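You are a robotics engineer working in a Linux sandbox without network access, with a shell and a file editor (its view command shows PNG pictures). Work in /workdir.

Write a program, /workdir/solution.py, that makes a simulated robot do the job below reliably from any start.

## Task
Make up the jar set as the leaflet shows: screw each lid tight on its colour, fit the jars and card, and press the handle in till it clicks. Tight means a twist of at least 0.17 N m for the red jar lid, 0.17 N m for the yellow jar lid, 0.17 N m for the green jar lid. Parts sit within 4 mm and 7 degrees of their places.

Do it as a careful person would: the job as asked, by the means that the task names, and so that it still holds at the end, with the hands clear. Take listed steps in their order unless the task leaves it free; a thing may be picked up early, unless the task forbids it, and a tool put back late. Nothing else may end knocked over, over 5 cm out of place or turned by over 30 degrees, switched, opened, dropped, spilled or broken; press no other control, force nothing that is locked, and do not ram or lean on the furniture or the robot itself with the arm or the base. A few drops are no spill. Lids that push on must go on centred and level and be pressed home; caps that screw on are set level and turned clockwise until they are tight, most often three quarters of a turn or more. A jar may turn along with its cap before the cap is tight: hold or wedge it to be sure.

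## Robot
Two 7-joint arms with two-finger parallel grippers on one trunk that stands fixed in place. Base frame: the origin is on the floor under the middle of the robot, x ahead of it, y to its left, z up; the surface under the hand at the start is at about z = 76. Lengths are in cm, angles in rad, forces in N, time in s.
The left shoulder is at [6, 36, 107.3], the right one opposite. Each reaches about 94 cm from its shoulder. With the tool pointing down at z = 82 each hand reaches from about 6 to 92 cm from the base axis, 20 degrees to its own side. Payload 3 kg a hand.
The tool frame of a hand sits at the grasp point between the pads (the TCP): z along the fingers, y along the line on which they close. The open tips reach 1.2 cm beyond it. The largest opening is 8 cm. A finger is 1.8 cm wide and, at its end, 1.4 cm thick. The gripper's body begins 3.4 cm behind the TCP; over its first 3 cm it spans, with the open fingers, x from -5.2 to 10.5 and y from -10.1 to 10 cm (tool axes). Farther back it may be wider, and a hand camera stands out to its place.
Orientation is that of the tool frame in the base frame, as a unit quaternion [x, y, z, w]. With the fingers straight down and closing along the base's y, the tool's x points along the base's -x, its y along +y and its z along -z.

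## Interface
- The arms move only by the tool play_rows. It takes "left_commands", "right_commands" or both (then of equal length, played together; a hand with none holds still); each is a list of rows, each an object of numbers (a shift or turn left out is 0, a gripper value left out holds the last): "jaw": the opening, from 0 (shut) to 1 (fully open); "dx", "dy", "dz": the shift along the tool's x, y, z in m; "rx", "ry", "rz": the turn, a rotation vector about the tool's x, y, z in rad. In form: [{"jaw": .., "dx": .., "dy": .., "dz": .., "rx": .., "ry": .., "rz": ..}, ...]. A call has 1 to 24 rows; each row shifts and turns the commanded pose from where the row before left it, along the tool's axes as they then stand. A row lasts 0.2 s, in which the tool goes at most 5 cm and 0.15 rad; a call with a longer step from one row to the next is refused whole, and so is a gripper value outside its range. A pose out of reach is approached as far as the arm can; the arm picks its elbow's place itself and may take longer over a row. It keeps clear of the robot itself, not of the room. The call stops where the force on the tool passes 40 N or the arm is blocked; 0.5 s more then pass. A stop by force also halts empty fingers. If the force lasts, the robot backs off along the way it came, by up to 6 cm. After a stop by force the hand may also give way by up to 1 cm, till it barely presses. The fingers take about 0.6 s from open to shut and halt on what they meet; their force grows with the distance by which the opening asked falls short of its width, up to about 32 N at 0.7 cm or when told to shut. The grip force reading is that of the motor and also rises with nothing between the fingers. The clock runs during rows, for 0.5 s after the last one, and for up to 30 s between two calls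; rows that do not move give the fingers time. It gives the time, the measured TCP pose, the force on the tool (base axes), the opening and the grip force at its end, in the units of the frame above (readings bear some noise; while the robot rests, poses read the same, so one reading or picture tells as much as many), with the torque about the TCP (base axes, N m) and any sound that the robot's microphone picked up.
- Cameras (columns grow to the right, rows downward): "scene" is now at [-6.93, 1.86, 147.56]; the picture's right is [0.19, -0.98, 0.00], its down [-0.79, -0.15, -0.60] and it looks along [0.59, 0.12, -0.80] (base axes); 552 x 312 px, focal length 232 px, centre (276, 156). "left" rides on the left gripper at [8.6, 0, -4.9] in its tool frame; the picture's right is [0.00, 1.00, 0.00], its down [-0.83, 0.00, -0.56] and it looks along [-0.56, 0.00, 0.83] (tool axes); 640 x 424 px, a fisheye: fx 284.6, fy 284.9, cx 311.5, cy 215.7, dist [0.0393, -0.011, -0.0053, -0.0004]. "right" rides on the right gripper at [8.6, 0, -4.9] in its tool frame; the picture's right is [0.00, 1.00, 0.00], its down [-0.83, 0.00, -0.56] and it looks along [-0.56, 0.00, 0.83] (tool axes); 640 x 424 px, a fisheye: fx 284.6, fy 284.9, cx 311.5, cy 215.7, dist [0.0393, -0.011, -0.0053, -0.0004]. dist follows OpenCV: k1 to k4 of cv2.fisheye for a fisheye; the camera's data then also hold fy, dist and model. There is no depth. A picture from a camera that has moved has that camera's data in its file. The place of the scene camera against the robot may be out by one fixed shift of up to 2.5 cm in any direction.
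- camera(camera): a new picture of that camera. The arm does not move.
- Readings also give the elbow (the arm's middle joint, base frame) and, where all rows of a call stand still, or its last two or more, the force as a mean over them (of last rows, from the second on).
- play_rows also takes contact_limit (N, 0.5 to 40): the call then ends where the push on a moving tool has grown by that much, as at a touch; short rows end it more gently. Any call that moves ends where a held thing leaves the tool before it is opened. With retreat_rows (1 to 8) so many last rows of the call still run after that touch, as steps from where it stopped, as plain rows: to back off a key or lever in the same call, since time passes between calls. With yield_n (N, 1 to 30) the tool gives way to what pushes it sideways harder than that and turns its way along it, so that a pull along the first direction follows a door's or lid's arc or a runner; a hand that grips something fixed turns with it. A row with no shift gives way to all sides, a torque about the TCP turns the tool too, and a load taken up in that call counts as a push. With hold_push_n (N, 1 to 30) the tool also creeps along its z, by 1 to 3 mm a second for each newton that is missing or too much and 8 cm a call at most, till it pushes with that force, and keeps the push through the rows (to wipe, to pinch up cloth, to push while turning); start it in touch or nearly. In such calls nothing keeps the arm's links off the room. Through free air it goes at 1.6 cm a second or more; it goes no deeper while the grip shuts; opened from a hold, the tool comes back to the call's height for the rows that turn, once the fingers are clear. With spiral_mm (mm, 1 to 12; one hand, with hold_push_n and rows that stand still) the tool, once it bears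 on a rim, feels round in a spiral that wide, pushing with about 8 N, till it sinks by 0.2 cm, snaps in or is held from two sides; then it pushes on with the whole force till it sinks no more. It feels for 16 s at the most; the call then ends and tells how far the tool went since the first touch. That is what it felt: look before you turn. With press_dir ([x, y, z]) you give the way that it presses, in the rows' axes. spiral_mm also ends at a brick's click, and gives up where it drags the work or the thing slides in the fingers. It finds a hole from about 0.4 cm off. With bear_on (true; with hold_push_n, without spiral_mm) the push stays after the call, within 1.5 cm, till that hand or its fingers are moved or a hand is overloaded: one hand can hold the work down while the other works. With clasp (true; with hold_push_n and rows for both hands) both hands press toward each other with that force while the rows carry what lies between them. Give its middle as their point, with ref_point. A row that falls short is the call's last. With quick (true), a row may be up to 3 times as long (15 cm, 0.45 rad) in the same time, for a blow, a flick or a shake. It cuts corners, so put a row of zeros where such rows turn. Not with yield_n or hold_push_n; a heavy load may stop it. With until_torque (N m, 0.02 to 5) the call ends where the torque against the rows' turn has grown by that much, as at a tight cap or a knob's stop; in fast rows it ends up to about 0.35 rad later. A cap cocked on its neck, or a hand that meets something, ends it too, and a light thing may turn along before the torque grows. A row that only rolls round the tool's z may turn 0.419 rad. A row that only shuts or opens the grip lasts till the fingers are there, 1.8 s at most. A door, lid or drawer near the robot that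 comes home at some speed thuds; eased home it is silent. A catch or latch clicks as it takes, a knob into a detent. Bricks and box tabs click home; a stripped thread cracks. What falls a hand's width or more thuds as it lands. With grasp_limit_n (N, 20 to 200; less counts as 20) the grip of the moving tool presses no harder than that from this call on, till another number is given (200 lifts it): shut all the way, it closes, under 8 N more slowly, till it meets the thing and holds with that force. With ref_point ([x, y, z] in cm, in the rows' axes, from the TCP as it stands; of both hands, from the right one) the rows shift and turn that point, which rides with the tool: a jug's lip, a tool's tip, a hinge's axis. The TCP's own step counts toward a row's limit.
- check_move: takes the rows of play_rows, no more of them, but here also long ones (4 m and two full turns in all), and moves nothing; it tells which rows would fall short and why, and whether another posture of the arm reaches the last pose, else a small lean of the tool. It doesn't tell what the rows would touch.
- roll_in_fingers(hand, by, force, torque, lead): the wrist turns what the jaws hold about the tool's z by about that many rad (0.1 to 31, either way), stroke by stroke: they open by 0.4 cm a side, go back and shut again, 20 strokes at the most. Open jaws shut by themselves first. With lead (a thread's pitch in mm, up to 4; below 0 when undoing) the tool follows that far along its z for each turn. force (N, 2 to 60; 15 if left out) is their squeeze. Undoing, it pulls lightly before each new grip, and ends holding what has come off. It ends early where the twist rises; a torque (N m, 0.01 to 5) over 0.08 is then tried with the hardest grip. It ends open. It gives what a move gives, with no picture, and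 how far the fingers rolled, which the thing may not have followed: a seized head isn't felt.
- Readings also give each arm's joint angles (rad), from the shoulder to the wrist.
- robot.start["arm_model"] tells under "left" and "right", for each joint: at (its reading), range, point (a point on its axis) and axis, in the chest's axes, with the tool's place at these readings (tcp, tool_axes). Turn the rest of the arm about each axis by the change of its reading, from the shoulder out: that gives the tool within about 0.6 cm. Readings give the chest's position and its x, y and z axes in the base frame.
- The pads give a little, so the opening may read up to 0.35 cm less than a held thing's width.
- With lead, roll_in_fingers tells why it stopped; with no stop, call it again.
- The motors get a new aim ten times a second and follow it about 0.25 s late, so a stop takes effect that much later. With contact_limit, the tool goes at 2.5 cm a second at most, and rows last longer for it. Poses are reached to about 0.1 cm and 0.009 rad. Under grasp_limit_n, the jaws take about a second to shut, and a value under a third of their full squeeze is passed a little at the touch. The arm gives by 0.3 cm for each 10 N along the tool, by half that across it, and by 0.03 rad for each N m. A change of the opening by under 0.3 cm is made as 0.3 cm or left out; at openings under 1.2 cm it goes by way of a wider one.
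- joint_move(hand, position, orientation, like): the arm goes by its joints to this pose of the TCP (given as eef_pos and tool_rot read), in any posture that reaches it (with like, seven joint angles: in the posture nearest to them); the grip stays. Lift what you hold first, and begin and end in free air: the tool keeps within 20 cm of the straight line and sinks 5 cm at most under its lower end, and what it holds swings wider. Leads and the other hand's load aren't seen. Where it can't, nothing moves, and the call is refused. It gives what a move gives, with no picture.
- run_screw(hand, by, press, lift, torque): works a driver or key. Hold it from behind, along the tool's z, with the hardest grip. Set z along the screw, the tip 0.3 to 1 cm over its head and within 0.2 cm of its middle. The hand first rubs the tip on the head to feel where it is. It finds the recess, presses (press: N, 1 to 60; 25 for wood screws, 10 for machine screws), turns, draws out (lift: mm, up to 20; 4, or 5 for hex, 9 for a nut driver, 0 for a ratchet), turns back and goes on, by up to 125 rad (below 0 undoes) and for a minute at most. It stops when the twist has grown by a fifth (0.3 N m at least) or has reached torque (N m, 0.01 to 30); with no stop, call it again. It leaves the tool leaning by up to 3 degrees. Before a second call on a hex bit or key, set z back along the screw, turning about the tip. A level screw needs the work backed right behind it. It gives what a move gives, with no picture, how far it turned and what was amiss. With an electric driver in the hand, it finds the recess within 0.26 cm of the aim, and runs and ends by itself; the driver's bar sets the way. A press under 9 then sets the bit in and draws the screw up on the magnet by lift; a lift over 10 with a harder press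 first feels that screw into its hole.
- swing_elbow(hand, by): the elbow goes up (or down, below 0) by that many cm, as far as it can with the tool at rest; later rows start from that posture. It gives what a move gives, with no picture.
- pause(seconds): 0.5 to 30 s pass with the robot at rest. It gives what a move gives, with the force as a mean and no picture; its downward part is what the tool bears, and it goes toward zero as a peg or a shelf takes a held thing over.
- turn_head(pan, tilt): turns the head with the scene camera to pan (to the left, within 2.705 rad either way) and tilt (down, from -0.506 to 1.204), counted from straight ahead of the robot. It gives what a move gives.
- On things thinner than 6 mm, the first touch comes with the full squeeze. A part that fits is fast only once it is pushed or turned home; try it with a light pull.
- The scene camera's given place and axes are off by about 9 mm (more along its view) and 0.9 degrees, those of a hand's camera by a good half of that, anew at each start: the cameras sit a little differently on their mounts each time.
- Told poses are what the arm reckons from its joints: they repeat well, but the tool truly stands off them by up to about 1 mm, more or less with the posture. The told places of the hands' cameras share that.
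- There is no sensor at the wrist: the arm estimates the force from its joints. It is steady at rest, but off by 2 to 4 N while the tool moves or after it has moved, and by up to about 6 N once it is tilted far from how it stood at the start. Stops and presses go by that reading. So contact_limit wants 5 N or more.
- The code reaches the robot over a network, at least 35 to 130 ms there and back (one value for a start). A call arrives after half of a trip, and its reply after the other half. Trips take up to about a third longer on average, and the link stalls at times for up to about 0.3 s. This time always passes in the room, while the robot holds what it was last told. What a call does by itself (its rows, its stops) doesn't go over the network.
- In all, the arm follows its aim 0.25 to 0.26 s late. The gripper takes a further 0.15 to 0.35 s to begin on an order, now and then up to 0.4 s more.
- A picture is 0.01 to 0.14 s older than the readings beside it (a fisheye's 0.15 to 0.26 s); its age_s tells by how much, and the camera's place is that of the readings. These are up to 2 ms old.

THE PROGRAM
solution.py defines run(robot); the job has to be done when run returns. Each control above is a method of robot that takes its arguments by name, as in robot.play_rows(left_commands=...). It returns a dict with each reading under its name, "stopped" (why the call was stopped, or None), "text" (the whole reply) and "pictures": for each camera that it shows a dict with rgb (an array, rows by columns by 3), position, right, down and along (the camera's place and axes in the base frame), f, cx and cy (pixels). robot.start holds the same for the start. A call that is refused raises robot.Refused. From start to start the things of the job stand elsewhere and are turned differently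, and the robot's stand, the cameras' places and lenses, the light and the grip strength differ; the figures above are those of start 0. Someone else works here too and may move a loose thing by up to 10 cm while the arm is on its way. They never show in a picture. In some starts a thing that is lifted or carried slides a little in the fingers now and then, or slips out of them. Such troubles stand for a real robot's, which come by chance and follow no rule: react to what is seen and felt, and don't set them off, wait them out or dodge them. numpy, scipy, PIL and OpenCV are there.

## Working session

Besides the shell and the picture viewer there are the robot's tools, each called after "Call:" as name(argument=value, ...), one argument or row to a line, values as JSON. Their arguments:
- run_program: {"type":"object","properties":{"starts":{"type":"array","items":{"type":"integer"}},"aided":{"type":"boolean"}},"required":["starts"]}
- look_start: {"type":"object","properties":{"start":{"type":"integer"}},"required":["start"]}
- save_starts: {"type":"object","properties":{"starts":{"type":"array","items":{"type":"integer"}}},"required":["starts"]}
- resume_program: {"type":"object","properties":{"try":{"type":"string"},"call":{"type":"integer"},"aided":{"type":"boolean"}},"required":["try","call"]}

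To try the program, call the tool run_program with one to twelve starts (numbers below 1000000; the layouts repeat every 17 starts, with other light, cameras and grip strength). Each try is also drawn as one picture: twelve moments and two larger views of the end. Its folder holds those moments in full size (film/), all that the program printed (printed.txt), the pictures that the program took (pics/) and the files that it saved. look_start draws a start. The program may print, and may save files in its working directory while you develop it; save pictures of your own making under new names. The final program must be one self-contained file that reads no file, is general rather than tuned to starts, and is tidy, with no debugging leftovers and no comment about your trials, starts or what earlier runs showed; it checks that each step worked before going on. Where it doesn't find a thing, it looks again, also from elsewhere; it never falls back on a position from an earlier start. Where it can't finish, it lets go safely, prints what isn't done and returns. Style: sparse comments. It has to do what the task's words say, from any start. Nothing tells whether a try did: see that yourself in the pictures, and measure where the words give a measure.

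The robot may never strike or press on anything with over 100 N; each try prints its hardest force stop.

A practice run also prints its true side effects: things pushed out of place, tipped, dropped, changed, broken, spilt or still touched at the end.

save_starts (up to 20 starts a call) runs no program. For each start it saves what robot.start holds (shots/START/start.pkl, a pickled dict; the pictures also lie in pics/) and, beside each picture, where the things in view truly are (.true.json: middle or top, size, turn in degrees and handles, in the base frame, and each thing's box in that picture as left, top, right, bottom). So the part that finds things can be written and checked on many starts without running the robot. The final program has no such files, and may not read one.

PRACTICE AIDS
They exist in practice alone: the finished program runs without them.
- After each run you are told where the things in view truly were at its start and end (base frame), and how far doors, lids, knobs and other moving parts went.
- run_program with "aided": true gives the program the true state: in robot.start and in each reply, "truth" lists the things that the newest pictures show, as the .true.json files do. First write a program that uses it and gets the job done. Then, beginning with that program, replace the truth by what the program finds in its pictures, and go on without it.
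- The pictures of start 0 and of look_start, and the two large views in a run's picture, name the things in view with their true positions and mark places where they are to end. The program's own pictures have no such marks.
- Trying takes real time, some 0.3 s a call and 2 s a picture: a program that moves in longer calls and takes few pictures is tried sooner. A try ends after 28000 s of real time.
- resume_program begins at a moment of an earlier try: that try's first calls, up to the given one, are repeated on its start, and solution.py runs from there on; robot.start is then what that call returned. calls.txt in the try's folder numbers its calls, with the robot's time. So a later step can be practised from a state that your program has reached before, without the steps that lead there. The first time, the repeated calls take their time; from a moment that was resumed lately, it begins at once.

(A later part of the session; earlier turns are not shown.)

```bash
cd /workdir && cat src/f_cell.py
```

```text
# ---------------------------------------------------------------- the work cell

SURVEY = {'left': ((-4, 12, 102, 75), (-6, 20, 104, 0), (-4, 32, 101, -85), (-3, 24, 97, -160)),
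          'right': ((-4, -4, 102, -60), (-6, -10, 104, 0), (-4, -20, 101, 90), (-3, -10, 97, 165))}
SURVEY_SHIFTS = ((0, 0), (4, 7), (2, -7))
HOPS = ((0, 0), (0, 0.15), (0, -0.15), (0.2, 0), (-0.2, 0), (0.18, 0.18), (-0.18, -0.18), (0.18, -0.18), (-0.18, 0.18))


class Cell:
    """What is known of the table, and the looking and moving that every step needs.

    where holds the pose of each thing that has been found; riders, in the carrier's frame, those that are fitted.
    """

    def __init__(self, robot):
        self.link = Link(robot)
        self.arms = [Arm(self.link, name) for name in ('left', 'right')]
        self.board = rough_board([View(picture, camera_pose(picture)) for picture in robot.start['pictures'].values()])
        self.where, self.riders, self.calibrated = {}, {}, False
        self.survey_shifts = itertools.cycle(SURVEY_SHIFTS)

    def things(self, *but):
        but = (*but, *self.riders) if 'carrier' in but else but
        return sum((PARTS[name].shape.bulk.at(pose) for name, pose in self.where.items() if name not in but), Solid())

    def obstacles(self, *but):
        return self.things(*but) + BACKDROP.at(self.board)

    def shape(self, name):
        if name == 'carrier' and self.riders:
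            return CARRIER.bearing([(PARTS[rider].shape, inside) for rider, inside in self.riders.items()])
        return PARTS[name].shape

    def note(self, name, pose):
        self.where[name] = pose
        if name in self.riders:
            self.riders[name] = inv(self.where['carrier']) @ pose
        elif name == 'carrier':
            self.where.update({rider: pose @ inside for rider, inside in self.riders.items()})

    def seat(self, name):
        return self.where['carrier'] @ PARTS[name].seat

    def in_seat(self, name, rise=0.3, play=0.35, lean=7):
        off = inv(self.seat(name)) @ self.where[name]
        held = any(arm.load == name for arm in self.arms)
        return not held and np.abs(off[:2, 3]).max() < play and -0.3 < off[2, 3] < rise and tilt_of(off) < lean

    def on_board(self, poses, points, margin=0.0):
        return (np.abs(moved(inv(self.board) @ poses, points)[..., :2]) < BOARD_HALF - margin).all((-1, -2))

    # ------------------------------------------------------------ moving

    def other(self, arm):
        return self.arms[arm is self.arms[0]]

    def move(self, arm, *goals, **options):
        stopped = arm.go(*goals, **options)
        if arm.load:
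            self.note(arm.load, arm.pose @ arm.held)
            if arm.width < 0.4 * arm.grip.width or 'left the tool' in (stopped or ''):
                lost, arm.load = arm.load, None
                raise Trouble('it slipped from the fingers', lost)
        return stopped

    def route(self, arm, start, goal):
        """The way over everything from one pose to another."""
        if apart(start, goal) < 1.5 and np.linalg.norm(rotvec(inv(start) @ goal)) < 0.1:
            return [goal]
        body = hand(OPEN) + (PARTS[arm.load].shape.bulk.at(arm.held) if arm.load else Solid())
        others = self.obstacles(arm.load) + CLUTTER.at(self.board)
        for height in np.arange(min(start[2, 3], goal[2, 3], 107), 108):
            ends = [shift(z=max(height - pose[2, 3], 0)) @ pose for pose in (start, goal)]
            if body.gap(ends + arm.line(*ends, 2.5, 0.2), others).min() > 1.5:
                break
        return [*ends, goal]

    def travel(self, arm, goal, opening=None):
        self.park(self.other(arm))
        for _ in range(2):
            stopped = self.move(arm, *self.route(arm, arm.aim, goal), opening=opening)
            arm.rest()
            if stopped:
                raise Trouble(f'the {arm.name} arm was stopped on its way')
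            if apart(arm.pose, goal) < 0.5 and np.linalg.norm(rotvec(inv(arm.pose) @ goal)) < 0.04:
                return
        raise Trouble(f'the {arm.name} arm does not get there')

    def park(self, arm):
        if not arm.parked:
            self.move(arm, *self.route(arm, arm.aim, arm.home))
            arm.rest()
        if arm.wound:
            arm.unwind()
        if not arm.parked:
            raise Trouble(f'the {arm.name} arm does not get out of the way')

    # ------------------------------------------------------------ looking

    def look_from(self, arm, pose):
        self.travel(arm, arm.within_reach(pose))
        return arm.look(self.board)

    def look_round(self, arm, point, headings, height):
        """Pictures of a point from the given headings, past the load if there is one."""
        poses = [arm.within_reach(flat(*point[:2], height, heading) @ shift(-4, 9 if arm.load else 0) @ DOWN)
                 for heading in headings]
        poses.sort(key=lambda pose: abs(arm.twist(pose) - arm.twist(arm.aim)))
        return [self.look_from(arm, pose) for pose in poses]

    def survey(self):
        """Look over the whole board, from other places each time, and find what is missing."""
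        middle = self.board[:2, 3] + next(self.survey_shifts)
        groups = [[self.look_from(arm, flat(*middle + (x, y), z, yaw) @ DOWN) for x, y, z, yaw in SURVEY[arm.name]]
                  for arm in self.arms]
        views = sum(groups, [])
        if not self.calibrated:
            for group in groups:
                seat_by_pads(group)
            self.board = fit(BOARD, rough_board(views), views, reach=1.2, turn=2).pose
            self.calibrate(groups)
            self.calibrated = all([self.find(name, views) for name in ('carrier', 'holder')])
            self.calibrate(groups)
            self.where.clear()
        for name in PARTS:
            if name not in self.where:
                self.find(name, views)
        check(self, 'found', *self.where)  #D
        return views

    def calibrate(self, groups):
        views = sum(groups, [])
        level = [(PARTS[name].shape, pose) for name, pose in self.where.items() if tilt_of(pose) < 1]
        for arm, seat in zip(self.arms, calibrate(groups, [(BOARD, self.board), *level])):
            arm.seat = seat
        self.board = fit(BOARD, self.board, views, reach=0.4, turn=1).pose
        for view in views:
            view.balance(self.board)

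    def match(self, name, views, start, free=PLANAR, wide=True):
        """Fit a thing right at a pose or, where that does clearly better, a little off it."""
        shape, others = self.shape(name), self.things(name)
        seen, starts = fit(shape, start, views, free, 0.12, 0.6, others), [start] * wide
        if wide and name == 'carrier':
            step, _ = climb(lambda steps: likeness(shape, about(start, shape.middle, steps), views),
                            (0.7, 0.7, 0, 0, 0, 0.12))
            starts.append(about(start, shape.middle, step))
        seen = max([seen] + [fit(shape, pose, views, free, 0.6, 6, others) for pose in starts],
                   key=lambda other: other.count * 1.1 + 1 if other is seen else other.count)
        seen.looks = likeness(shape, seen.pose[None], views, others)[0]
        check(self, 'confirm', name, seen=seen, start=start)  #D
        return seen

    def seat_matches(self, name, views):
        """Fits for a part in its seat, or not quite down in it."""
        if PARTS[name].seat is None or 'carrier' not in self.where:
            return []
        offs = [np.eye(4)] + [shift(z=0.6) @ spin('y', angle) for angle in ((0, -12, 12) if name == 'card' else (0,))]
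        return [self.match(name, views, self.seat(name) @ off, LEANING) for off in offs]

    def stand_matches(self, name, views):
        """The fit for a part in its stand, with its front to the robot."""
        if STANDS.get(name) not in self.where:
            return []
        poses = self.where[STANDS[name]] @ shift(z=GROOVE_FLOOR) @ attitudes(360, 180)
        return [self.match(name, views, poses[poses[:, 0, 1].argmax()])]

    def loose_matches(self, name, views, near):
        spots = moved(self.board, grid(np.arange(-22, 16), np.arange(-44, 55), (0,)))
        spots[:, 2] = ground(self.board, spots)
        if near is not None:
            spots = spots[np.linalg.norm(spots[:, :2] - near[:2, 3], axis=1) < (30 if name == 'handle' else 20)]
        if name == 'card':
            spots = spots[self.on_board(np.eye(4), spots[:, None], -2)]
        if name in WOODEN:
            wood = self.things(name, *(other for other in PARTS if other not in WOODEN))
            spots = spots[~Solid(wood.frames, wood.halves + (1, 1, 5)).holds(spots)]
        shape = self.shape(name)
        guesses = [resting_poses(shape, views, spots, rests) for rests in PARTS[name].rests]
        if name == 'handle':
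            guesses.append(handle_poses(views, spots, self.obstacles(name)))
        return [seen for poses in guesses if (seen := find(shape, views, poses, self.things(name)))]

    def accept(self, name, views, likely, others=()):
        """Note the best of the fits, favouring the likely ones; tells whether any is sure."""
        seen = max((seen for seen in (*likely, *others) if seen.sure()), default=None,
                   key=lambda seen: seen.merit() * (1.2 if seen in likely else 1))
        if seen:
            self.note(name, seen.pose @ FLIP if self.misread(name, seen.pose, views) else seen.pose)
        return bool(seen)

    def find(self, name, views, near=None):
        """Look for a thing anywhere in the views, or near a pose."""
        if name in STANDS and near is not None:
            self.find(STANDS[name], views, near)
        return self.accept(name, views, self.stand_matches(name, views),
                           self.seat_matches(name, views) + self.loose_matches(name, views, near))

    def misread(self, name, pose, views):
        return name.endswith('jar') and tilt_of(pose) > 45 and wrong_way_up(pose, views)

    def confirm(self, name, views, free=PLANAR, wide=True):
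        """Refit a thing near its known place; tells whether it is there, or None if the views don't show."""
        seen = self.match(name, views, self.where[name], free, wide)
        if seen.sure() and not self.misread(name, seen.pose, views):
            self.note(name, seen.pose)
            return True
        hidden = seen.visible < max(12, len(self.shape(name).edges) / 16)
        return None if hidden or seen.share > 0.8 else False

    def refit_riders(self, views):
        """See where the fitted parts stand within the play of their seats."""
        for name in self.riders:
            start = self.where[name].copy()
            start[:3, 3] = self.seat(name)[:3, 3]
            seen = fit(PARTS[name].shape, start, views, PLANAR, 0.14, 2.5, self.things(name))
            check(self, 'refit', name, seen=seen, start=self.where[name])  #D
            if seen.count >= 9 and seen.share > 0.45 and apart(seen.pose, start) < 0.3:
                self.note(name, seen.pose)

    def search(self, name):
        """Find a thing again that is not where it was; gives the pictures."""
        near = self.where.get(name)
        if near is not None:
            arm = min(self.arms, key=lambda arm: (not arm.load, np.linalg.norm(near[:3, 3] - arm.shoulder)))
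            height = 106 if 'handle' in (name, arm.load) else 99
            views = self.look_round(arm, near[:3, 3], arm.easy_heading(near) + np.array([-110, 0, 110]), height)
            if self.find(name, views, near):
                check(self, 'refound', name)  #D
                return views
            if arm.load:
                raise Trouble(f'the {name} is not in sight')
            del self.where[name]
        views = self.survey()
        if name not in self.where:
            raise Trouble(f'the {name} is not to be seen')
        return views

    def check_load(self, arm, view):
        """See how the load sits in the fingers; it may have slid down or tipped in them."""
        if arm.grip.free is None:
            return
        shape, before = PARTS[arm.load].shape, view.tool @ arm.held
        starts = np.array([shift(z=-drop) @ before for drop in np.arange(0, 3.8, 0.25)])
        fits = [fit(shape, start, [view], arm.grip.free, 0.5, 4, axes=view.tool)
                for start in (before, starts[likeness(shape, starts, [view]).argmax()])]
        seen = fits[fits[1].count > 1.1 * fits[0].count + 1 and fits[1].share > fits[0].share]
        check(self, 'load', arm.load, seen=seen, start=before)  #D
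        if seen.count >= 8 and seen.share > 0.5:
            ways = moved(seen.pose, shape.edges[:, 0]) - moved(before, shape.edges[:, 0])
            drop = ways.mean(0) * (0, 0, 1)
            if np.abs(ways - drop).max() > 0.2:
                arm.held = inv(view.tool) @ seen.pose
            elif abs(drop[2]) > 0.15:
                arm.held = inv(view.tool) @ shift(*drop) @ before
            self.note(arm.load, arm.pose @ arm.held)

    # ------------------------------------------------------------ taking and putting

    def cramp(self, poses, opening, others):
        """How tight the room is for a hand at the poses; infinite where it doesn't fit."""
        body, each = hand(opening), poses.reshape(-1, 4, 4)
        gap = body.gap(each, others)
        fits = (gap > 0.15) & (body.gap(each, FLOORS.at(self.board)) > 0.15) & (tilt_of(each @ DOWN) < 62)
        return np.where(fits, 5 * ramp(-gap, -2, 0) ** 2, np.inf).reshape(poses.shape[:-2])

    def easiest(self, paths, opening, others, extra=0.0):
        """Of several paths for a tool, the one that comes easiest to either arm: its cost, the arm and its number."""
        room = self.cramp(paths, opening, others)
        costs = np.array([(arm.strain(paths) + room).max(1) + extra + 0.3 * arm.parked for arm in self.arms])
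        index, number = np.unravel_index(costs.argmin(), costs.shape)
        return costs.min(), self.arms[index], number

    def ways(self, name, courses, but=(), grips=None):
        """The ways to take a thing and put it through one of the courses of poses, best first.

        Their costs count from the easiest way of taking it at all.
        """
        part, found, least = PARTS[name], [], np.inf
        starts = self.where[name] @ part.turns
        around, ahead = self.obstacles(name), self.obstacles(name, *but)
        for grip in grips or part.grips:
            takes = (starts @ grip.pose)[:, None] @ np.array([np.eye(4), shift(z=-part.standoff)])
            puts = courses @ grip.pose
            rooms = self.cramp(takes, grip.opening, around).max(1), self.cramp(puts, grip.width + 0.8, ahead).max(1)
            for arm in self.arms:
                taking = rooms[0] + arm.strain(takes).max(1) + grip.cost
                least = min(least, taking.min())
                cost = taking[:, None] + rooms[1] + arm.strain(puts).max(1) + 0.3 * arm.parked
                cost += np.abs(arm.twist(takes[:, :1]) - arm.twist(puts[:, 0])) / 200
                found += [(cost[i, j], arm, grip, starts[i], j) for i, j in np.argwhere(np.isfinite(cost))]
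        return sorted(((cost - least, *way) for cost, *way in found), key=lambda way: way[0])

    def take(self, name, courses, but=(), grips=None):
        """Pick up a thing so that it can go through one of the courses; gives the arm and the course's number."""
        ways = self.ways(name, courses, but, grips)
        for _, arm, grip, start, number in ways[:4] + [way for way in ways[4:] if way[1] is not ways[0][1]][:3]:
            above = start @ grip.pose @ shift(z=-PARTS[name].standoff)
            self.park(self.other(arm))
            if arm.wound:
                self.park(arm)
            if arm.can_pass([above, start @ grip.pose, above, *courses[number] @ grip.pose]):
                break
            print('   cannot pass', arm.name, _)  #D
        else:
            raise Trouble(f'no way to take the {name} to its place')
        print('   way', name, arm.name, '%.1f' % _, 'grip', list(grips or PARTS[name].grips).index(grip), 'twist %.0f %.0f' % (arm.twist(above), arm.twist(courses[number][0] @ grip.pose)))  #D
        self.where[name], views = start, []
        if name in STANDS and tilt_of(start) < 45:
            sides = yaw_of(start) + np.array([-90, 90])
            side = sides[np.abs(wrap(sides - arm.easy_heading(start))).argmin()]
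            views = self.look_round(arm, moved(flat(*start[:3, 3], side), (-5, 0, 0)), [side], max(above[2, 3] + 4, 92))
        self.grasp(arm, name, grip, views)
        return arm, number

    def grasp(self, arm, name, grip, views=()):
        """Come down on a thing, checking that it is still there, and shut the fingers on it."""
        back = shift(z=-PARTS[name].standoff)
        self.travel(arm, self.where[name] @ grip.pose @ back, grip.opening)
        if not self.confirm(name, [*views, arm.look(self.board)]):
            raise Trouble(f'the {name} is not where it was seen', name)
        tool = self.where[name] @ grip.pose
        self.move(arm, tool @ back, tool @ shift(z=-4), step=2)
        if self.move(arm, tool, step=1, contact_limit=9):
            raise Trouble('the fingers met something', name)
        self.shut(arm, name, grip.width)
        arm.load, arm.grip = name, grip
        arm.held = shift(*(inv(arm.pose) @ tool)[:3, 3] * (1, 0, 1)) @ inv(grip.pose)

    def shut(self, arm, name, width):
        arm.jaws(0)
        if not 0.5 * width < arm.width or abs(arm.width - width) > 0.4:
            raise Trouble(f'the fingers closed to {arm.width} cm', name)

    def release(self, arm, gap, rise):
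        arm.load = None
        arm.jaws(arm.width + gap)
        self.move(arm, arm.aim @ shift(z=-rise), step=1.5)
        arm.rest()

    def lower(self, arm, place, beyond=0.8, limit=7):
        """Bring the load down to its place; gives the height above it at which it was stopped."""
        self.move(arm, place @ shift(z=-beyond) @ inv(arm.held), step=0.2, contact_limit=limit)
        return (inv(place) @ arm.pose @ arm.held)[2, 3]

    def feel_in(self, arm, place, lift, slack, hops=HOPS):
        """Lower the load into an opening, trying a little to the side each time it lands on the rim."""
        for hop in hops:
            self.move(arm, place @ shift(*hop, lift) @ inv(arm.held), step=1)
            arm.rest()
            short = self.lower(arm, place @ shift(*hop))
            print('   short %.2f' % short, hop, self.link.heard)  #D
            if short > slack and arm.grip.free:
                self.check_load(arm, arm.look(self.board))
                short = (inv(place) @ self.where[arm.load])[2, 3]
            if -0.6 < short < slack:
                return True
            self.move(arm, shift(*max(lift - short, 0.5) * place[:3, 2]) @ arm.aim, step=1)
            if short < 0:
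                break
        return False

    def free_places(self, name, attitude=np.eye(4)):
        """Poses on the board with room round them, near the thing and well in from the edges."""
        spots = moved(self.board, grid(np.arange(-10, 8.1, 3), np.arange(-24, 33, 3), (0,)))
        places = np.concatenate([shift(*spot) @ attitudes(360, 30, attitude) for spot in spots])
        shape = PARTS[name].shape
        places = places[self.on_board(places, shape.edges[:, 0], 1)]
        room = shape.bulk.gap(places, self.obstacles(name))
        if room.max() < 1.5:
            raise Trouble(f'there is no free place for the {name}')
        cost = apart(places, self.where[name]) + 10 * np.maximum(5 - room, 0)
        cost += 2 * np.maximum(np.abs(places[:, 0, 3] - self.board[0, 3]) - 4, 0)
        return places[room >= 1.5][np.argsort(cost[room >= 1.5])[:120]]

    def set_down(self, arm, place, stand=None):
        name = arm.load
        self.travel(arm, shift(z=2.5) @ place @ inv(arm.held))
        view = arm.look(self.board)
        self.check_load(arm, view)
        if stand:
            inside = inv(self.where[stand]) @ place
            self.confirm(stand, [view])
            place = self.where[stand] @ inside
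        if not (stand and self.feel_in(arm, place, 2.5, 0.8)):
            self.move(arm, shift(z=2.5) @ place @ inv(arm.held), step=1)
            arm.rest()
            self.move(arm, shift(z=-4.5) @ arm.aim, step=0.2, contact_limit=7)
        self.release(arm, 1.2, 5)
        self.where[name] = place

    def stow(self, arm):
        """Put the load down safely: in its stand, or on a free place of the board."""
        name = arm.load
        stand = STANDS[name] if STANDS.get(name) in self.where and arm.grip not in POST_GRIPS else None
        places = self.where[stand] @ shift(z=GROOVE_FLOOR) @ attitudes(360, 180) if stand else self.free_places(name)
        tools = places @ inv(arm.held)
        cost = arm.strain(tools) + self.cramp(tools, arm.grip.width + 1.2, self.obstacles(name))
        self.set_down(arm, places[(cost + apart(tools, arm.pose) / 10).argmin()], stand)

    def touch_down(self, arm, path, opening):
        """Set the fingertips down at the first pose of the path; gives the path at the height that they found."""
        self.travel(arm, shift(z=1.5) @ path[0], opening)
        if not self.move(arm, shift(z=-0.8) @ path[0], step=0.1, contact_limit=6):
            raise Trouble('the fingers came down on nothing', 'card')
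        return shift(z=arm.pose[2, 3] - path[0][2, 3]) @ path

    def rub(self, arm, path, opening):
        """Press the fingertips on something at the first pose of the path, and draw it along the rest."""
        path = shift(z=-0.2 - opening / 20) @ self.touch_down(arm, path, opening)
        self.move(arm, path[0], step=0.12)
        print('   pressing', arm.push)  #D
        self.move(arm, *path[1:], step=0.4, turn=0.06)
        print('   rubbed', arm.pose[:3, 3] - path[-1][:3, 3], arm.push)  #D
        self.move(arm, arm.aim @ shift(z=-5), step=1)
        arm.rest()
```

```bash
cd /workdir && cat src/d_arm.py src/e_parts.py src/a_geom.py && cat dev/hollow.py dev/lidpics.py dev/ex10.py
```

```text
# ---------------------------------------------------------------- arms

OPEN = 8.0


class Link:
    """The robot, its latest readings and the sounds that it has reported."""

    def __init__(self, robot):
        self.robot, self.reading, self.heard = robot, robot.start, ''

    def call(self, control, **arguments):
        try:
            reply = getattr(self.robot, control)(**arguments)
        except self.robot.Refused as refusal:
            raise Trouble(f'{control} was refused: {refusal}') from None
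        if 'left_eef_pos' in reply:
            self.reading = reply
        self.heard += ''.join(line for line in reply['text'].splitlines() if line.startswith('heard'))
        return reply


def rows_through(start, poses):
    steps = inv(np.array([start, *poses[:-1]])) @ np.array(poses)
    rows = np.hstack([steps[:, :3, 3] / 100, rotvec(steps)])
    return [dict(zip(('dx', 'dy', 'dz', 'rx', 'ry', 'rz'), row)) for row in rows.tolist()]


class Arm:
    """An arm with its gripper and camera. Its aim is the pose that the rows so far have asked for."""

    def __init__(self, link, name):
        self.link, self.name = link, name
        self.side = 1 if name == 'left' else -1
        self.shoulder = np.add(link.reading['chest position'], (6, 36 * self.side, 0))
        self.home = flat(36, 46 * self.side, 108) @ DOWN
        self.aim, self.plain = self.pose, self.joints
        self.mount, self.seat = inv(self.pose) @ camera_pose(link.reading['pictures'][name]), np.eye(4)
        self.load, self.held, self.grip = None, None, None
        self.twists = [0.25] * 3

    @property
    def pose(self):
        pose = shift(*self.link.reading[f'{self.name}_eef_pos'])
        pose[:3, :3] = Rotation.from_quat(self.link.reading[f'{self.name}_tool_rot']).as_matrix()
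        return pose

    @property
    def width(self):
        return self.link.reading[f'{self.name}_grip_width']

    @property
    def joints(self):
        return list(self.link.reading[f'{self.name}_joint angles'])

    @property
    def parked(self):
        return apart(self.pose, self.home) < 2

    @property
    def wound(self):
        """Whether the arm has drifted into a twisted posture."""
        return abs(self.joints[2]) > 1.5 or abs(self.joints[4]) > 1.7 or self.joints[5] < 0

    @property
    def torque(self):
        """The twist against a clockwise turn, in N m."""
        return self.link.reading[f'{self.name}_ft_torque'][2]

    @property
    def push(self):
        return self.link.reading[f'{self.name}_contact_force'][2]

    def easy_heading(self, poses):
        """The heading of the hand with the wrist in the middle of its range."""
        way = poses[..., :2, 3] - 21 * poses[..., :2, 2] - self.shoulder[:2]
        return np.degrees(np.arctan2(way[..., 1], way[..., 0])) - 45 * self.side

    def twist(self, poses):
        return wrap(yaw_of(poses @ DOWN) - self.easy_heading(poses))

    def strain(self, poses):
        """How awkward the poses are for this arm; infinite where it can't take them."""
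        way = poses[..., :3, 3] - 21 * poses[..., :3, 2] - self.shoulder
        axial = np.sum(way * poses[..., :3, 2], -1)
        radial = np.sqrt(np.maximum(np.sum(way ** 2, -1) - axial ** 2, 0))
        spare, twist = 71.7 - np.hypot(axial, radial - 8.8), np.abs(self.twist(poses))
        out = np.linalg.norm(way[..., :2], axis=-1)
        span = np.hypot(out - 8.8, way[..., 2])
        forearm = np.arcsin(np.minimum((span ** 2 + 476) / (78.6 * span), 1)) - 0.21
        forearm += np.arctan2(way[..., 2], out - 8.8)
        bend = forearm - np.arctan2(np.sum(way[..., :2] * poses[..., :2, 2], -1) / out, -poses[..., 2, 2])
        cost = 3 * ramp(-spare, -6, -1) ** 2 + 3 * ramp(twist, 110, 155) ** 2 + twist / 300 + ramp(-spare, -40, 0)
        cost += 8 * ramp(-bend, -0.35, 0.35) ** 1.5
        return np.where((spare > 0.7) & (twist < 160) & (span > 20) & (bend > -0.35), cost, np.inf)

    def within_reach(self, pose):
        way = pose[:2, 3] - self.shoulder[:2]
        return shift(*way * (np.clip(np.linalg.norm(way), 32, 75) / np.linalg.norm(way) - 1)) @ pose

    def line(self, start, end, step=3.5, turn=0.13):
        """Poses along a straight line, turning the way that the wrist can."""
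        ends = np.array([start, end])
        headings = self.easy_heading(ends) + self.twist(ends)
        leans = [rotvec(spin('z', -heading) @ pose @ DOWN) for heading, pose in zip(headings, ends)]
        a, b = np.column_stack([ends[:, :3, 3], headings, leans])
        angle = abs(math.radians(b[3] - a[3])) + np.linalg.norm(b[4:] - a[4:])
        count = math.ceil(max(apart(start, end) / step, angle / turn, 1))
        return [flat(*v[:4]) @ motion([0, 0, 0, *v[4:]]) @ DOWN for v in np.linspace(a, b, count + 1)[1:]]

    def path(self, goals, *pace):
        return [pose for a, b in zip([self.aim, *goals], goals) for pose in self.line(a, b, *pace)]

    def can_pass(self, goals):
        rows = rows_through(self.aim, self.path(goals, 100, 1.4))[:24]
        return 'every row is in reach' in self.link.call('check_move', **{f'{self.name}_commands': rows})

    def play(self, rows, **options):
        return self.link.call('play_rows', **{f'{self.name}_commands': rows}, **options)['stopped']

    def go(self, *goals, step=3.5, turn=0.13, opening=None, **options):
        """Move through the goals; gives the reason if the move was stopped."""
        poses = self.path(goals, step, turn)
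        rows = rows_through(self.aim, poses)
        if opening is not None:
            rows[0]['jaw'] = opening / OPEN
        for first in range(0, len(rows), 24):
            stopped = self.play(rows[first:first + 24], **options)
            if stopped:
                self.aim = self.pose
                return stopped
        self.aim = poses[-1]
        return None

    def unwind(self):
        self.link.call('joint_move', hand=self.name, position=self.home[:3, 3].tolist(),
                       orientation=Rotation.from_matrix(self.home[:3, :3]).as_quat().tolist(), like=self.plain)
        self.rest()

    def jaws(self, opening):
        self.play([{'jaw': min(opening / OPEN, 1.0)}])

    def rest(self):
        """Let the arm come to rest in free air, and count further moves from where it truly is."""
        self.link.call('pause', seconds=0.5)
        self.aim = self.pose

    def look(self, board):
        picture = self.link.call('camera', camera=self.name)['pictures'][self.name]
        return View(picture, self.pose @ self.mount, self.seat, self.pose, self.width).balance(board)


# ---------------------------------------------------------------- parts

class Grip:
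    """A way to hold a part: the tool's pose in the part's frame, and the opening before and while holding.

    free tells along and about which of the tool's axes the hand's camera can see the part shift.
    """

    def __init__(self, point, width, opening, heading=0, lean=0, cost=0.0, free=(0.3, 0, 1, 0, 0.5, 0)):
        self.pose = flat(*point, heading) @ DOWN @ spin('y', lean)
        self.width, self.opening, self.free = width, opening, free
        self.cost = cost + abs(lean) / 10


class Part:
    """A thing on the table.

    rests are the groups of attitudes in which it may be found, turns those that leave it the same,
    and seat is its place in the carrier.
    """

    def __init__(self, shape, rests, turns=attitudes(1, 1), grips=(), seat=None, standoff=7.0):
        self.shape, self.rests, self.turns = shape, rests, turns
        self.grips, self.seat, self.standoff = grips, seat, standoff


LYING = shift(z=JAR_HALF) @ spin('x', 90) @ shift(z=-JAR_HEIGHT / 2)
JAR_RESTS = [np.concatenate([attitudes(90, 10), attitudes(360, 15, LYING)])]
JAR_RESTS += [np.concatenate([attitudes(360, 15, shift(z=z) @ spin('x', lean) @ shift(z=-JAR_HEIGHT / 2))
                              for lean in leans])
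              for z, leans in ((3.7, (20, 70, 110)), (4.8, (20, 40, 60)), (5.8, (15, 75, 95)))]
FLIP = shift(z=LABEL_MIDDLE) @ spin('x', 180) @ shift(z=-LABEL_MIDDLE)
HANDLE_FLAT = shift(z=0.9) @ spin('x', -90) @ shift(z=-HANDLE_HEIGHT / 2)
FACE_UP = spin('x', -90) @ shift(z=-CARD_HEIGHT / 2)
CARD_RESTS = [attitudes(360, 15, shift(z=z) @ FACE_UP) for z in (0.1, 1.8)]
CARD_RESTS += [np.concatenate([attitudes(360, 15, shift(z=z) @ spin('x', lean) @ turn @ FACE_UP)
                               for turn in attitudes(360, 90)])
               for z, lean in ((0.1, 19), (1.2, 26), (2.0, 52), (2.5, 82))]

JAR_GRIPS = [Grip((0, 0, 5), 5.05, 7.4, lean=lean) for lean in (0, -15, 15, -30, 30, -45, 45, 55)]
NECK_GRIPS = [Grip((0, 0, 7.15), 4.3, 6.4, heading, lean, 4, (0.3, 0, 1, 0, 0.5, 1))
              for heading in range(0, 90, 15) for lean in (0, -15)]
CARD_GRIPS = [Grip((x, 0, 4.7), 0.2, 2.4, heading, lean, abs(x) / 2, None)
              for x in (0, -1.6, 1.6) for heading in (0, 180) for lean in (0, -12, 12, 24)]
BAR_GRIPS = [Grip((0, 0, 12.2), 1.75, 4.6, 0, lean, cost, (0, 0, 1, 0, 0.5, 0))
             for lean, cost in ((0, 0), (-7, 0.4), (12, 0))]
POST_GRIPS = [Grip((x, -0.85, z), 0.78, 3.2, 90 * side, -lean * side, -lean / 10, None)
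              for x in (-11.05, 11.05) for z in (8.2, 5.5) for side in (-1, 1) for lean in (35, 47, 58, 75, 90, 110)]
POST_GRIPS = [grip for grip in POST_GRIPS if hand(grip.opening).gap(grip.pose, HANDLE.bulk) > 0.1]
WALL_GRIPS = [Grip((x, 0, 2.4), 1.05, 3.5, heading) for x in (-PITCH / 2, PITCH / 2) for heading in (-90, 90)]
LID_ON, LID_TIGHT, THREAD = 6.6, 6.05, 0.4

PARTS = {
    'carrier': Part(CARRIER, [attitudes(360, 10)]),
    'holder': Part(HOLDER, [attitudes(180, 10)]),
    'block': Part(BLOCK, [attitudes(180, 15)]),
    'card': Part(CARD, CARD_RESTS, grips=CARD_GRIPS, seat=shift(0, SLOT_Y, FLOOR), standoff=6),
    'handle': Part(HANDLE, [], attitudes(360, 180), BAR_GRIPS, shift(z=FLOOR), 6),
}
for index, colour in enumerate(COLOURS):
    pocket = shift((index - 1) * PITCH, 0, FLOOR)
    PARTS[f'{colour} jar'] = Part(JARS[colour], JAR_RESTS, attitudes(360, 90), JAR_GRIPS + NECK_GRIPS, pocket)
    PARTS[f'{colour} lid'] = Part(LIDS[colour], [attitudes(1, 1)], attitudes(360, 15), [Grip((0, 0, 1.6), 4.95, 7.2)],
                                  pocket @ shift(z=LID_TIGHT), 8)
WOODEN = ('carrier', 'holder', 'block')
STANDS = {'card': 'block', 'handle': 'holder'}

# In the board's frame: what it rests on, the gifts and the leaflet behind it, and the space that loose things may fill.
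FLOORS = BOARD.bulk + boxes((-30, 40, -60, 70, -5, -0.9))
BACKDROP = boxes((16.2, 37, 19, 41, -1, 12.8)) + boxes((0, 8, -31, 22, 0, 30)).at(shift(16.3, 0, -0.9) @ spin('y', 24))
CLUTTER = boxes((-25, 17, -50, 60, 0, JAR_HEIGHT))
"""Make up the jar set: jars into the carrier, lids screwed on, card fitted, handle pressed home.

Lengths are in cm and poses are 4 x 4 matrices in the base frame.
"""
import copy
import itertools
import math

import cv2
import numpy as np
from scipy.spatial.transform import Rotation

TABLE = 76.0
BOARD_TOP = TABLE + 0.9
BOARD_HALF = np.array([14.5, 37.0])
COLOURS = ('red', 'yellow', 'green')


class Trouble(Exception):
    """A step did not work out; lost names a thing that is not where it was taken to be."""

    def __init__(self, sign, lost=None):
        super().__init__(sign)
        self.lost = lost


# ---------------------------------------------------------------- poses

def shift(x=0.0, y=0.0, z=0.0):
    pose = np.eye(4)
    pose[:3, 3] = x, y, z
    return pose


def motion(v):
    """Poses from rows of (shift, rotation vector)."""
    v = np.asarray(v, float)
    pose = np.zeros(v.shape[:-1] + (4, 4))
    pose[..., :3, :3] = Rotation.from_rotvec(v[..., 3:].reshape(-1, 3)).as_matrix().reshape(v.shape[:-1] + (3, 3))
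    pose[..., :3, 3] = v[..., :3]
    pose[..., 3, 3] = 1
    return pose


def spin(axis, degrees):
    v = np.zeros(6)
    v[3 + 'xyz'.index(axis)] = math.radians(degrees)
    return motion(v)


def rotvec(pose):
    return Rotation.from_matrix(pose[..., :3, :3]).as_rotvec()


def inv(pose):
    return np.linalg.inv(pose)


def turned(pose, vectors):
    return np.asarray(vectors, float) @ np.swapaxes(pose[..., :3, :3], -1, -2)


def moved(pose, points):
    return turned(pose, points) + (pose[..., None, :3, 3] if pose.ndim > 2 else pose[:3, 3])


def yaw_of(pose):
    return np.degrees(np.arctan2(pose[..., 1, 0] - pose[..., 0, 1], pose[..., 0, 0] + pose[..., 1, 1]))


def tilt_of(pose):
    return np.degrees(np.arccos(np.clip(pose[..., 2, 2], -1, 1)))


def wrap(degrees, period=360.0):
    return (degrees + period / 2) % period - period / 2


def flat(x, y, z, yaw=0.0):
    return shift(x, y, z) @ spin('z', yaw)


def apart(a, b):
    return np.linalg.norm(a[..., :3, 3] - b[..., :3, 3], axis=-1)


DOWN = spin('y', 180)
import sys; sys.path.insert(0,'/workdir/dev')
from show import *
res={}
for d in sorted(sum((glob.glob('/workdir/runs/'+p+'*') for p in sys.argv[1:]),[])):
    log=load(d); prev=None
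    for i,(n,kw,o) in enumerate(log):
        for nt in o.get('notes',[]):
            if n=='camera' and nt[1].endswith('lid') and nt[0] in('confirm','load','refound'):
                v=view_at(log,i); t=v.truth.get(NAMES[nt[1]]); pose=nt[3] if nt[3] is not None else nt[2]
                if not t or np.linalg.norm(moved(pose,np.array([0,0,.8]))-t['centre'])>0.5: continue
                res.setdefault((nt[0],t['tilt']>90),[]).append((hollowness(pose,v),os.path.basename(d),i))
for k,v in res.items():
    v.sort(); print(k,len(v),np.percentile([x[0] for x in v],(0,10,50,90,100)).round(3).tolist(),v[-1][1:] if not k[1] else v[0][1:])
import sys; sys.path.insert(0,'/workdir/dev')
from show import *
rows=[]
for run,name,calls in (('039','red lid',(58,103)),('039','yellow lid',(127,)),('039','green lid',(151,187)),('040','yellow lid',(225,246))):
    log=load(rundir(run))
    for c in calls:
        idx=[i for i in range(c,0,-1) if log[i][0]=='camera'][:3]; r=[]
        for i in idx:
            v=view_at(log,i); t=v.truth.get(NAMES[name])
            if not t: continue
            uv=v.project(np.array(t['centre'])).astype(int); im=np.pad(cv2.imread(v.file)[...,::-1],((60,60),(60,60),(0,0)))
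            r.append(cv2.resize(im[uv[1]+15:uv[1]+105,uv[0]+15:uv[0]+105],None,fx=2.2,fy=2.2,interpolation=cv2.INTER_CUBIC)[::-1,::-1])
        rows.append(r)
save([rows[0]+rows[1],rows[3]+rows[4],rows[5]+rows[6],rows[2]])


def boot(robot, riders):
    start = robot.pause(seconds=0.5)
    start['pictures'] = {c: robot.camera(camera=c)['pictures'][c] for c in ('scene', 'left', 'right')}
    robot.start = start
    job = Job(robot)
    for arm in job.arms:
        arm.plain = [0.185, -0.01, 0.093, 2.056, 0.0, 1.094, 0.274] if arm.name == 'left' else [0.15, -0.243, 0.129, 2.262, 0.035, 1.121, 0.26]
        arm.jaws(8)
    job.riders = {n: PARTS[n].seat.copy() for n in riders}
    job.survey()
    return job

def held(job, name):
    for attempt in range(4):
        try:
            if name not in job.where: job.search(name)
            return job.pick(name)
        except Trouble as t:
            print('pick:', t); job.recover(name, attempt, t.lost)
            if name not in job.where: return None

def drop(job, arm, name, number, rng):
    goal = job.courses(name, job.where['carrier'])[number, 0] @ inv(arm.held)
    tool = goal; carrier = job.where['carrier']
    turn = spin('z', wrap(yaw_of(carrier) - yaw_of(tool @ DOWN), 180))
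    lifted = shift(*tool[:2, 3], max(tool[2, 3] + 7, 94)) @ turn @ shift(*-tool[:3, 3]) @ tool
    side = min((arm.within_reach(shift(*s * 9 * carrier[:3, 1]) @ lifted) for s in (-1, 1)), key=lambda p: apart(p, arm.pose))
    job.park(job.other(arm))
    poses = arm.path(job.route(arm, arm.aim, side) + job.route(arm, side, goal))
    k = rng.integers(1, len(poses))
    rows = rows_through(arm.aim, poses[:min(k + 4, len(poses))])
    rows[max(k - 2, 0)]['jaw'] = (arm.width + 0.8) / 8
    for a in range(0, len(rows), 24): arm.play(rows[a:a + 24])
    arm.rest(); job.note(name, arm.pose @ arm.held); arm.load = None
    job.move(arm, shift(z=4) @ arm.aim); arm.rest()
    try: job.search(name)
    except Trouble as t: print('search', t)
    t = REC.truth[NAMES[name]]
    print('LANDED', name, k, len(poses), t['centre'], t['tilt'], 'in carrier', moved(inv(carrier), np.array(t['centre'])), name in job.where and error(name, job.where[name]))
    return t

def run(robot):
    job = boot(robot, [f'{c} jar' for c in COLOURS])
    rng = np.random.default_rng(int(robot.start['left_eef_pos'][0] * 100) + SEED)
    for c in COLOURS:
        name = c + ' lid'
        for k in range(5):
            try:
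                got = held(job, name)
                if not got: print('NOT HELD', name); break
                if drop(job, got[0], name, got[1], rng)['tilt'] > 60: break
            except Trouble as t:
                print('drop:', t); job.recover(name, 0, name)
SEED = 1
```

```bash
cd /workdir && cat dev/show.py dev/rec.py dev/dbg.py | head -200; grep -n "LID" src/b_shapes.py; python dev/lidpics.py
```

```text
"""show.py run cols scale call...  : pictures taken at these calls, with the fits noted there"""
import sys,glob; sys.path.insert(0,'/workdir/dev')
from vis import *
for f in ('d_arm','e_parts'): exec(compile(open(f'/workdir/src/{f}.py').read(), f, 'exec'))
def rundir(r): return glob.glob('/workdir/runs/'+r+'*')[0] if not os.path.isdir(r) else r
def view_at(log,i):
    n,kw,o=log[i]; c=kw['camera']; last=[l[2] for l in log[:i] if 'left_eef_pos' in l[2]][-1]
    notes=o.get('notes') or [x for l in log[:i] for x in l[2].get('notes',[])][-1:] or [x for l in log for x in l[2].get('notes',[])][:1]
    seat=notes[0][6][c=='right']; t=tool(last,c)
    v=View(pic(o['pictures'][c]),t@inv(tool(log[0][2],c))@told(log[0][2]['pictures'][c]),seat,t,last[c+'_grip_width']).balance(notes[0][5])
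    v.cam=c; v.file=o['pictures'][c]['file']; v.notes=o.get('notes',[]); v.truth={t['name']:t for t in o.get('truth') or []}; v.reading=last
    return v
if __name__=='__main__':
    log=load(rundir(sys.argv[1])); cols=int(sys.argv[2]); sc=float(sys.argv[3]); I=[]
    for i in map(int,sys.argv[4:]):
        while log[i][0]!='camera': i-=1
        v=view_at(log,i); im=np.ascontiguousarray(draw(v,[(PARTS[n[1]].shape,n[3] if n[3] is not None else n[2]) for n in v.notes],sc))
        cv2.putText(im,str(i),(5,18),0,.6,(255,255,0),2); I.append(im)
    save([I[k:k+cols] for k in range(0,len(I),cols)])

import pickle as _pk
class Recorder:
    def __init__(s, robot):
        s._r = robot; s.Refused = robot.Refused; s.start = robot.start; s.log = [('start', {}, s.slim(robot.start))]; s.truth = {}
        s.note(robot.start)
    def note(s, o):
        for t in o.get('truth') or []: s.truth[t['name']] = t
    def slim(s, o):
        o = dict(o); o['pictures'] = {c: {k: v for k, v in p.items() if k != 'rgb'} for c, p in o.get('pictures', {}).items()}
        return o
    def __getattr__(s, name):
        f = getattr(s._r, name)
        def call(**kw):
            try: o = f(**kw)
            except s.Refused as e:
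                s.log.append((name, kw, {'refused': str(e), 'pictures': {}})); raise
            s.log.append((name, kw, s.slim(o))); s.note(o)
            return o
        return call
_run = run
REC = None
def run(robot):
    global REC
    REC = Recorder(robot)
    try: _run(REC)
    finally: _pk.dump(REC.log, open('log.pkl', 'wb'))


np.set_printoptions(precision=2, suppress=True, linewidth=200)
NAMES = {'carrier': 'wooden jar carrier', 'card': 'whale card', 'handle': 'carrying handle', 'block': 'slotted block', 'holder': 'handle holder',
         **{c + ' jar': c + ' sweet jar' for c in COLOURS}, **{c + ' lid': c + ' jar lid' for c in COLOURS}}
LOG = open('debug.txt', 'w')
_print = print
def print(*a):
    s = ' '.join(map(str, a)); LOG.write('[%d] %s\n' % (len(REC.log) - 1, s)); LOG.flush()
    if not s.startswith(' '): _print('[%d]' % (len(REC.log) - 1), s)
def error(name, pose):
    e = error_(name, pose)
    return e if e is None else '(%.2f %.2f %.2f %.1f %.1f)' % tuple(e)
def error_(name, pose):
    t = REC.truth.get(NAMES[name])
    if not t: return None
    mid = {'carrier': (0, -0.91, 1.5), 'card': (0, 0, 2.3), 'handle': (0, 0, 6.4), 'block': (0, 0, .85), 'holder': (0, 0, 1.05)}.get(name, (0, 0, 3.65) if 'jar' in name else (0, 0, .8))
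    per = 90 if 'jar' in name else 360 if name in ('carrier', 'card') else 180
    return np.r_[moved(pose, np.array(mid, float)) - t['centre'], 0 if 'lid' in name else wrap(yaw_of(pose) - t['yaw'], per), tilt_of(pose) - t['tilt']]
def check(job, tag, *names, seen=None, start=None):
    for n in names:
        was = job.where[n] if start is None else start
        REC.log[-1][2].setdefault('notes', []).append((tag, n, was.copy(), seen and seen.pose, {k: v.copy() for k, v in job.where.items()}, job.board, [a.seat for a in job.arms], dict(job.riders)))
        print('  ', tag, n, 'was', error(n, was), *(('fit', error(n, seen.pose), 'sh %.2f n %d lk %.2f' % (seen.share, seen.count, seen.looks)) if seen else ()))
def screwlog(job, arm, name, angle):
    r = job.link.reading
    print('   screw %.0f z %.2f F %.0f T %.2f' % (angle, arm.pose[2, 3], r[arm.name + '_contact_force'][2], arm.torque), job.link.heard)
115:LID_RADIUS, LID_HEIGHT = 2.5, 1.6
155:    for z, up in ((LID_HEIGHT, 1), (0, -1)):
156:        rim = ring(LID_RADIUS, z, 24)
161:    return Shape(boxes((-LID_RADIUS, LID_RADIUS, -LID_RADIUS, LID_RADIUS, 0, LID_HEIGHT)), np.array(edges),
213:LIDS = {colour: lid_shape(colour) for colour in COLOURS}
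```

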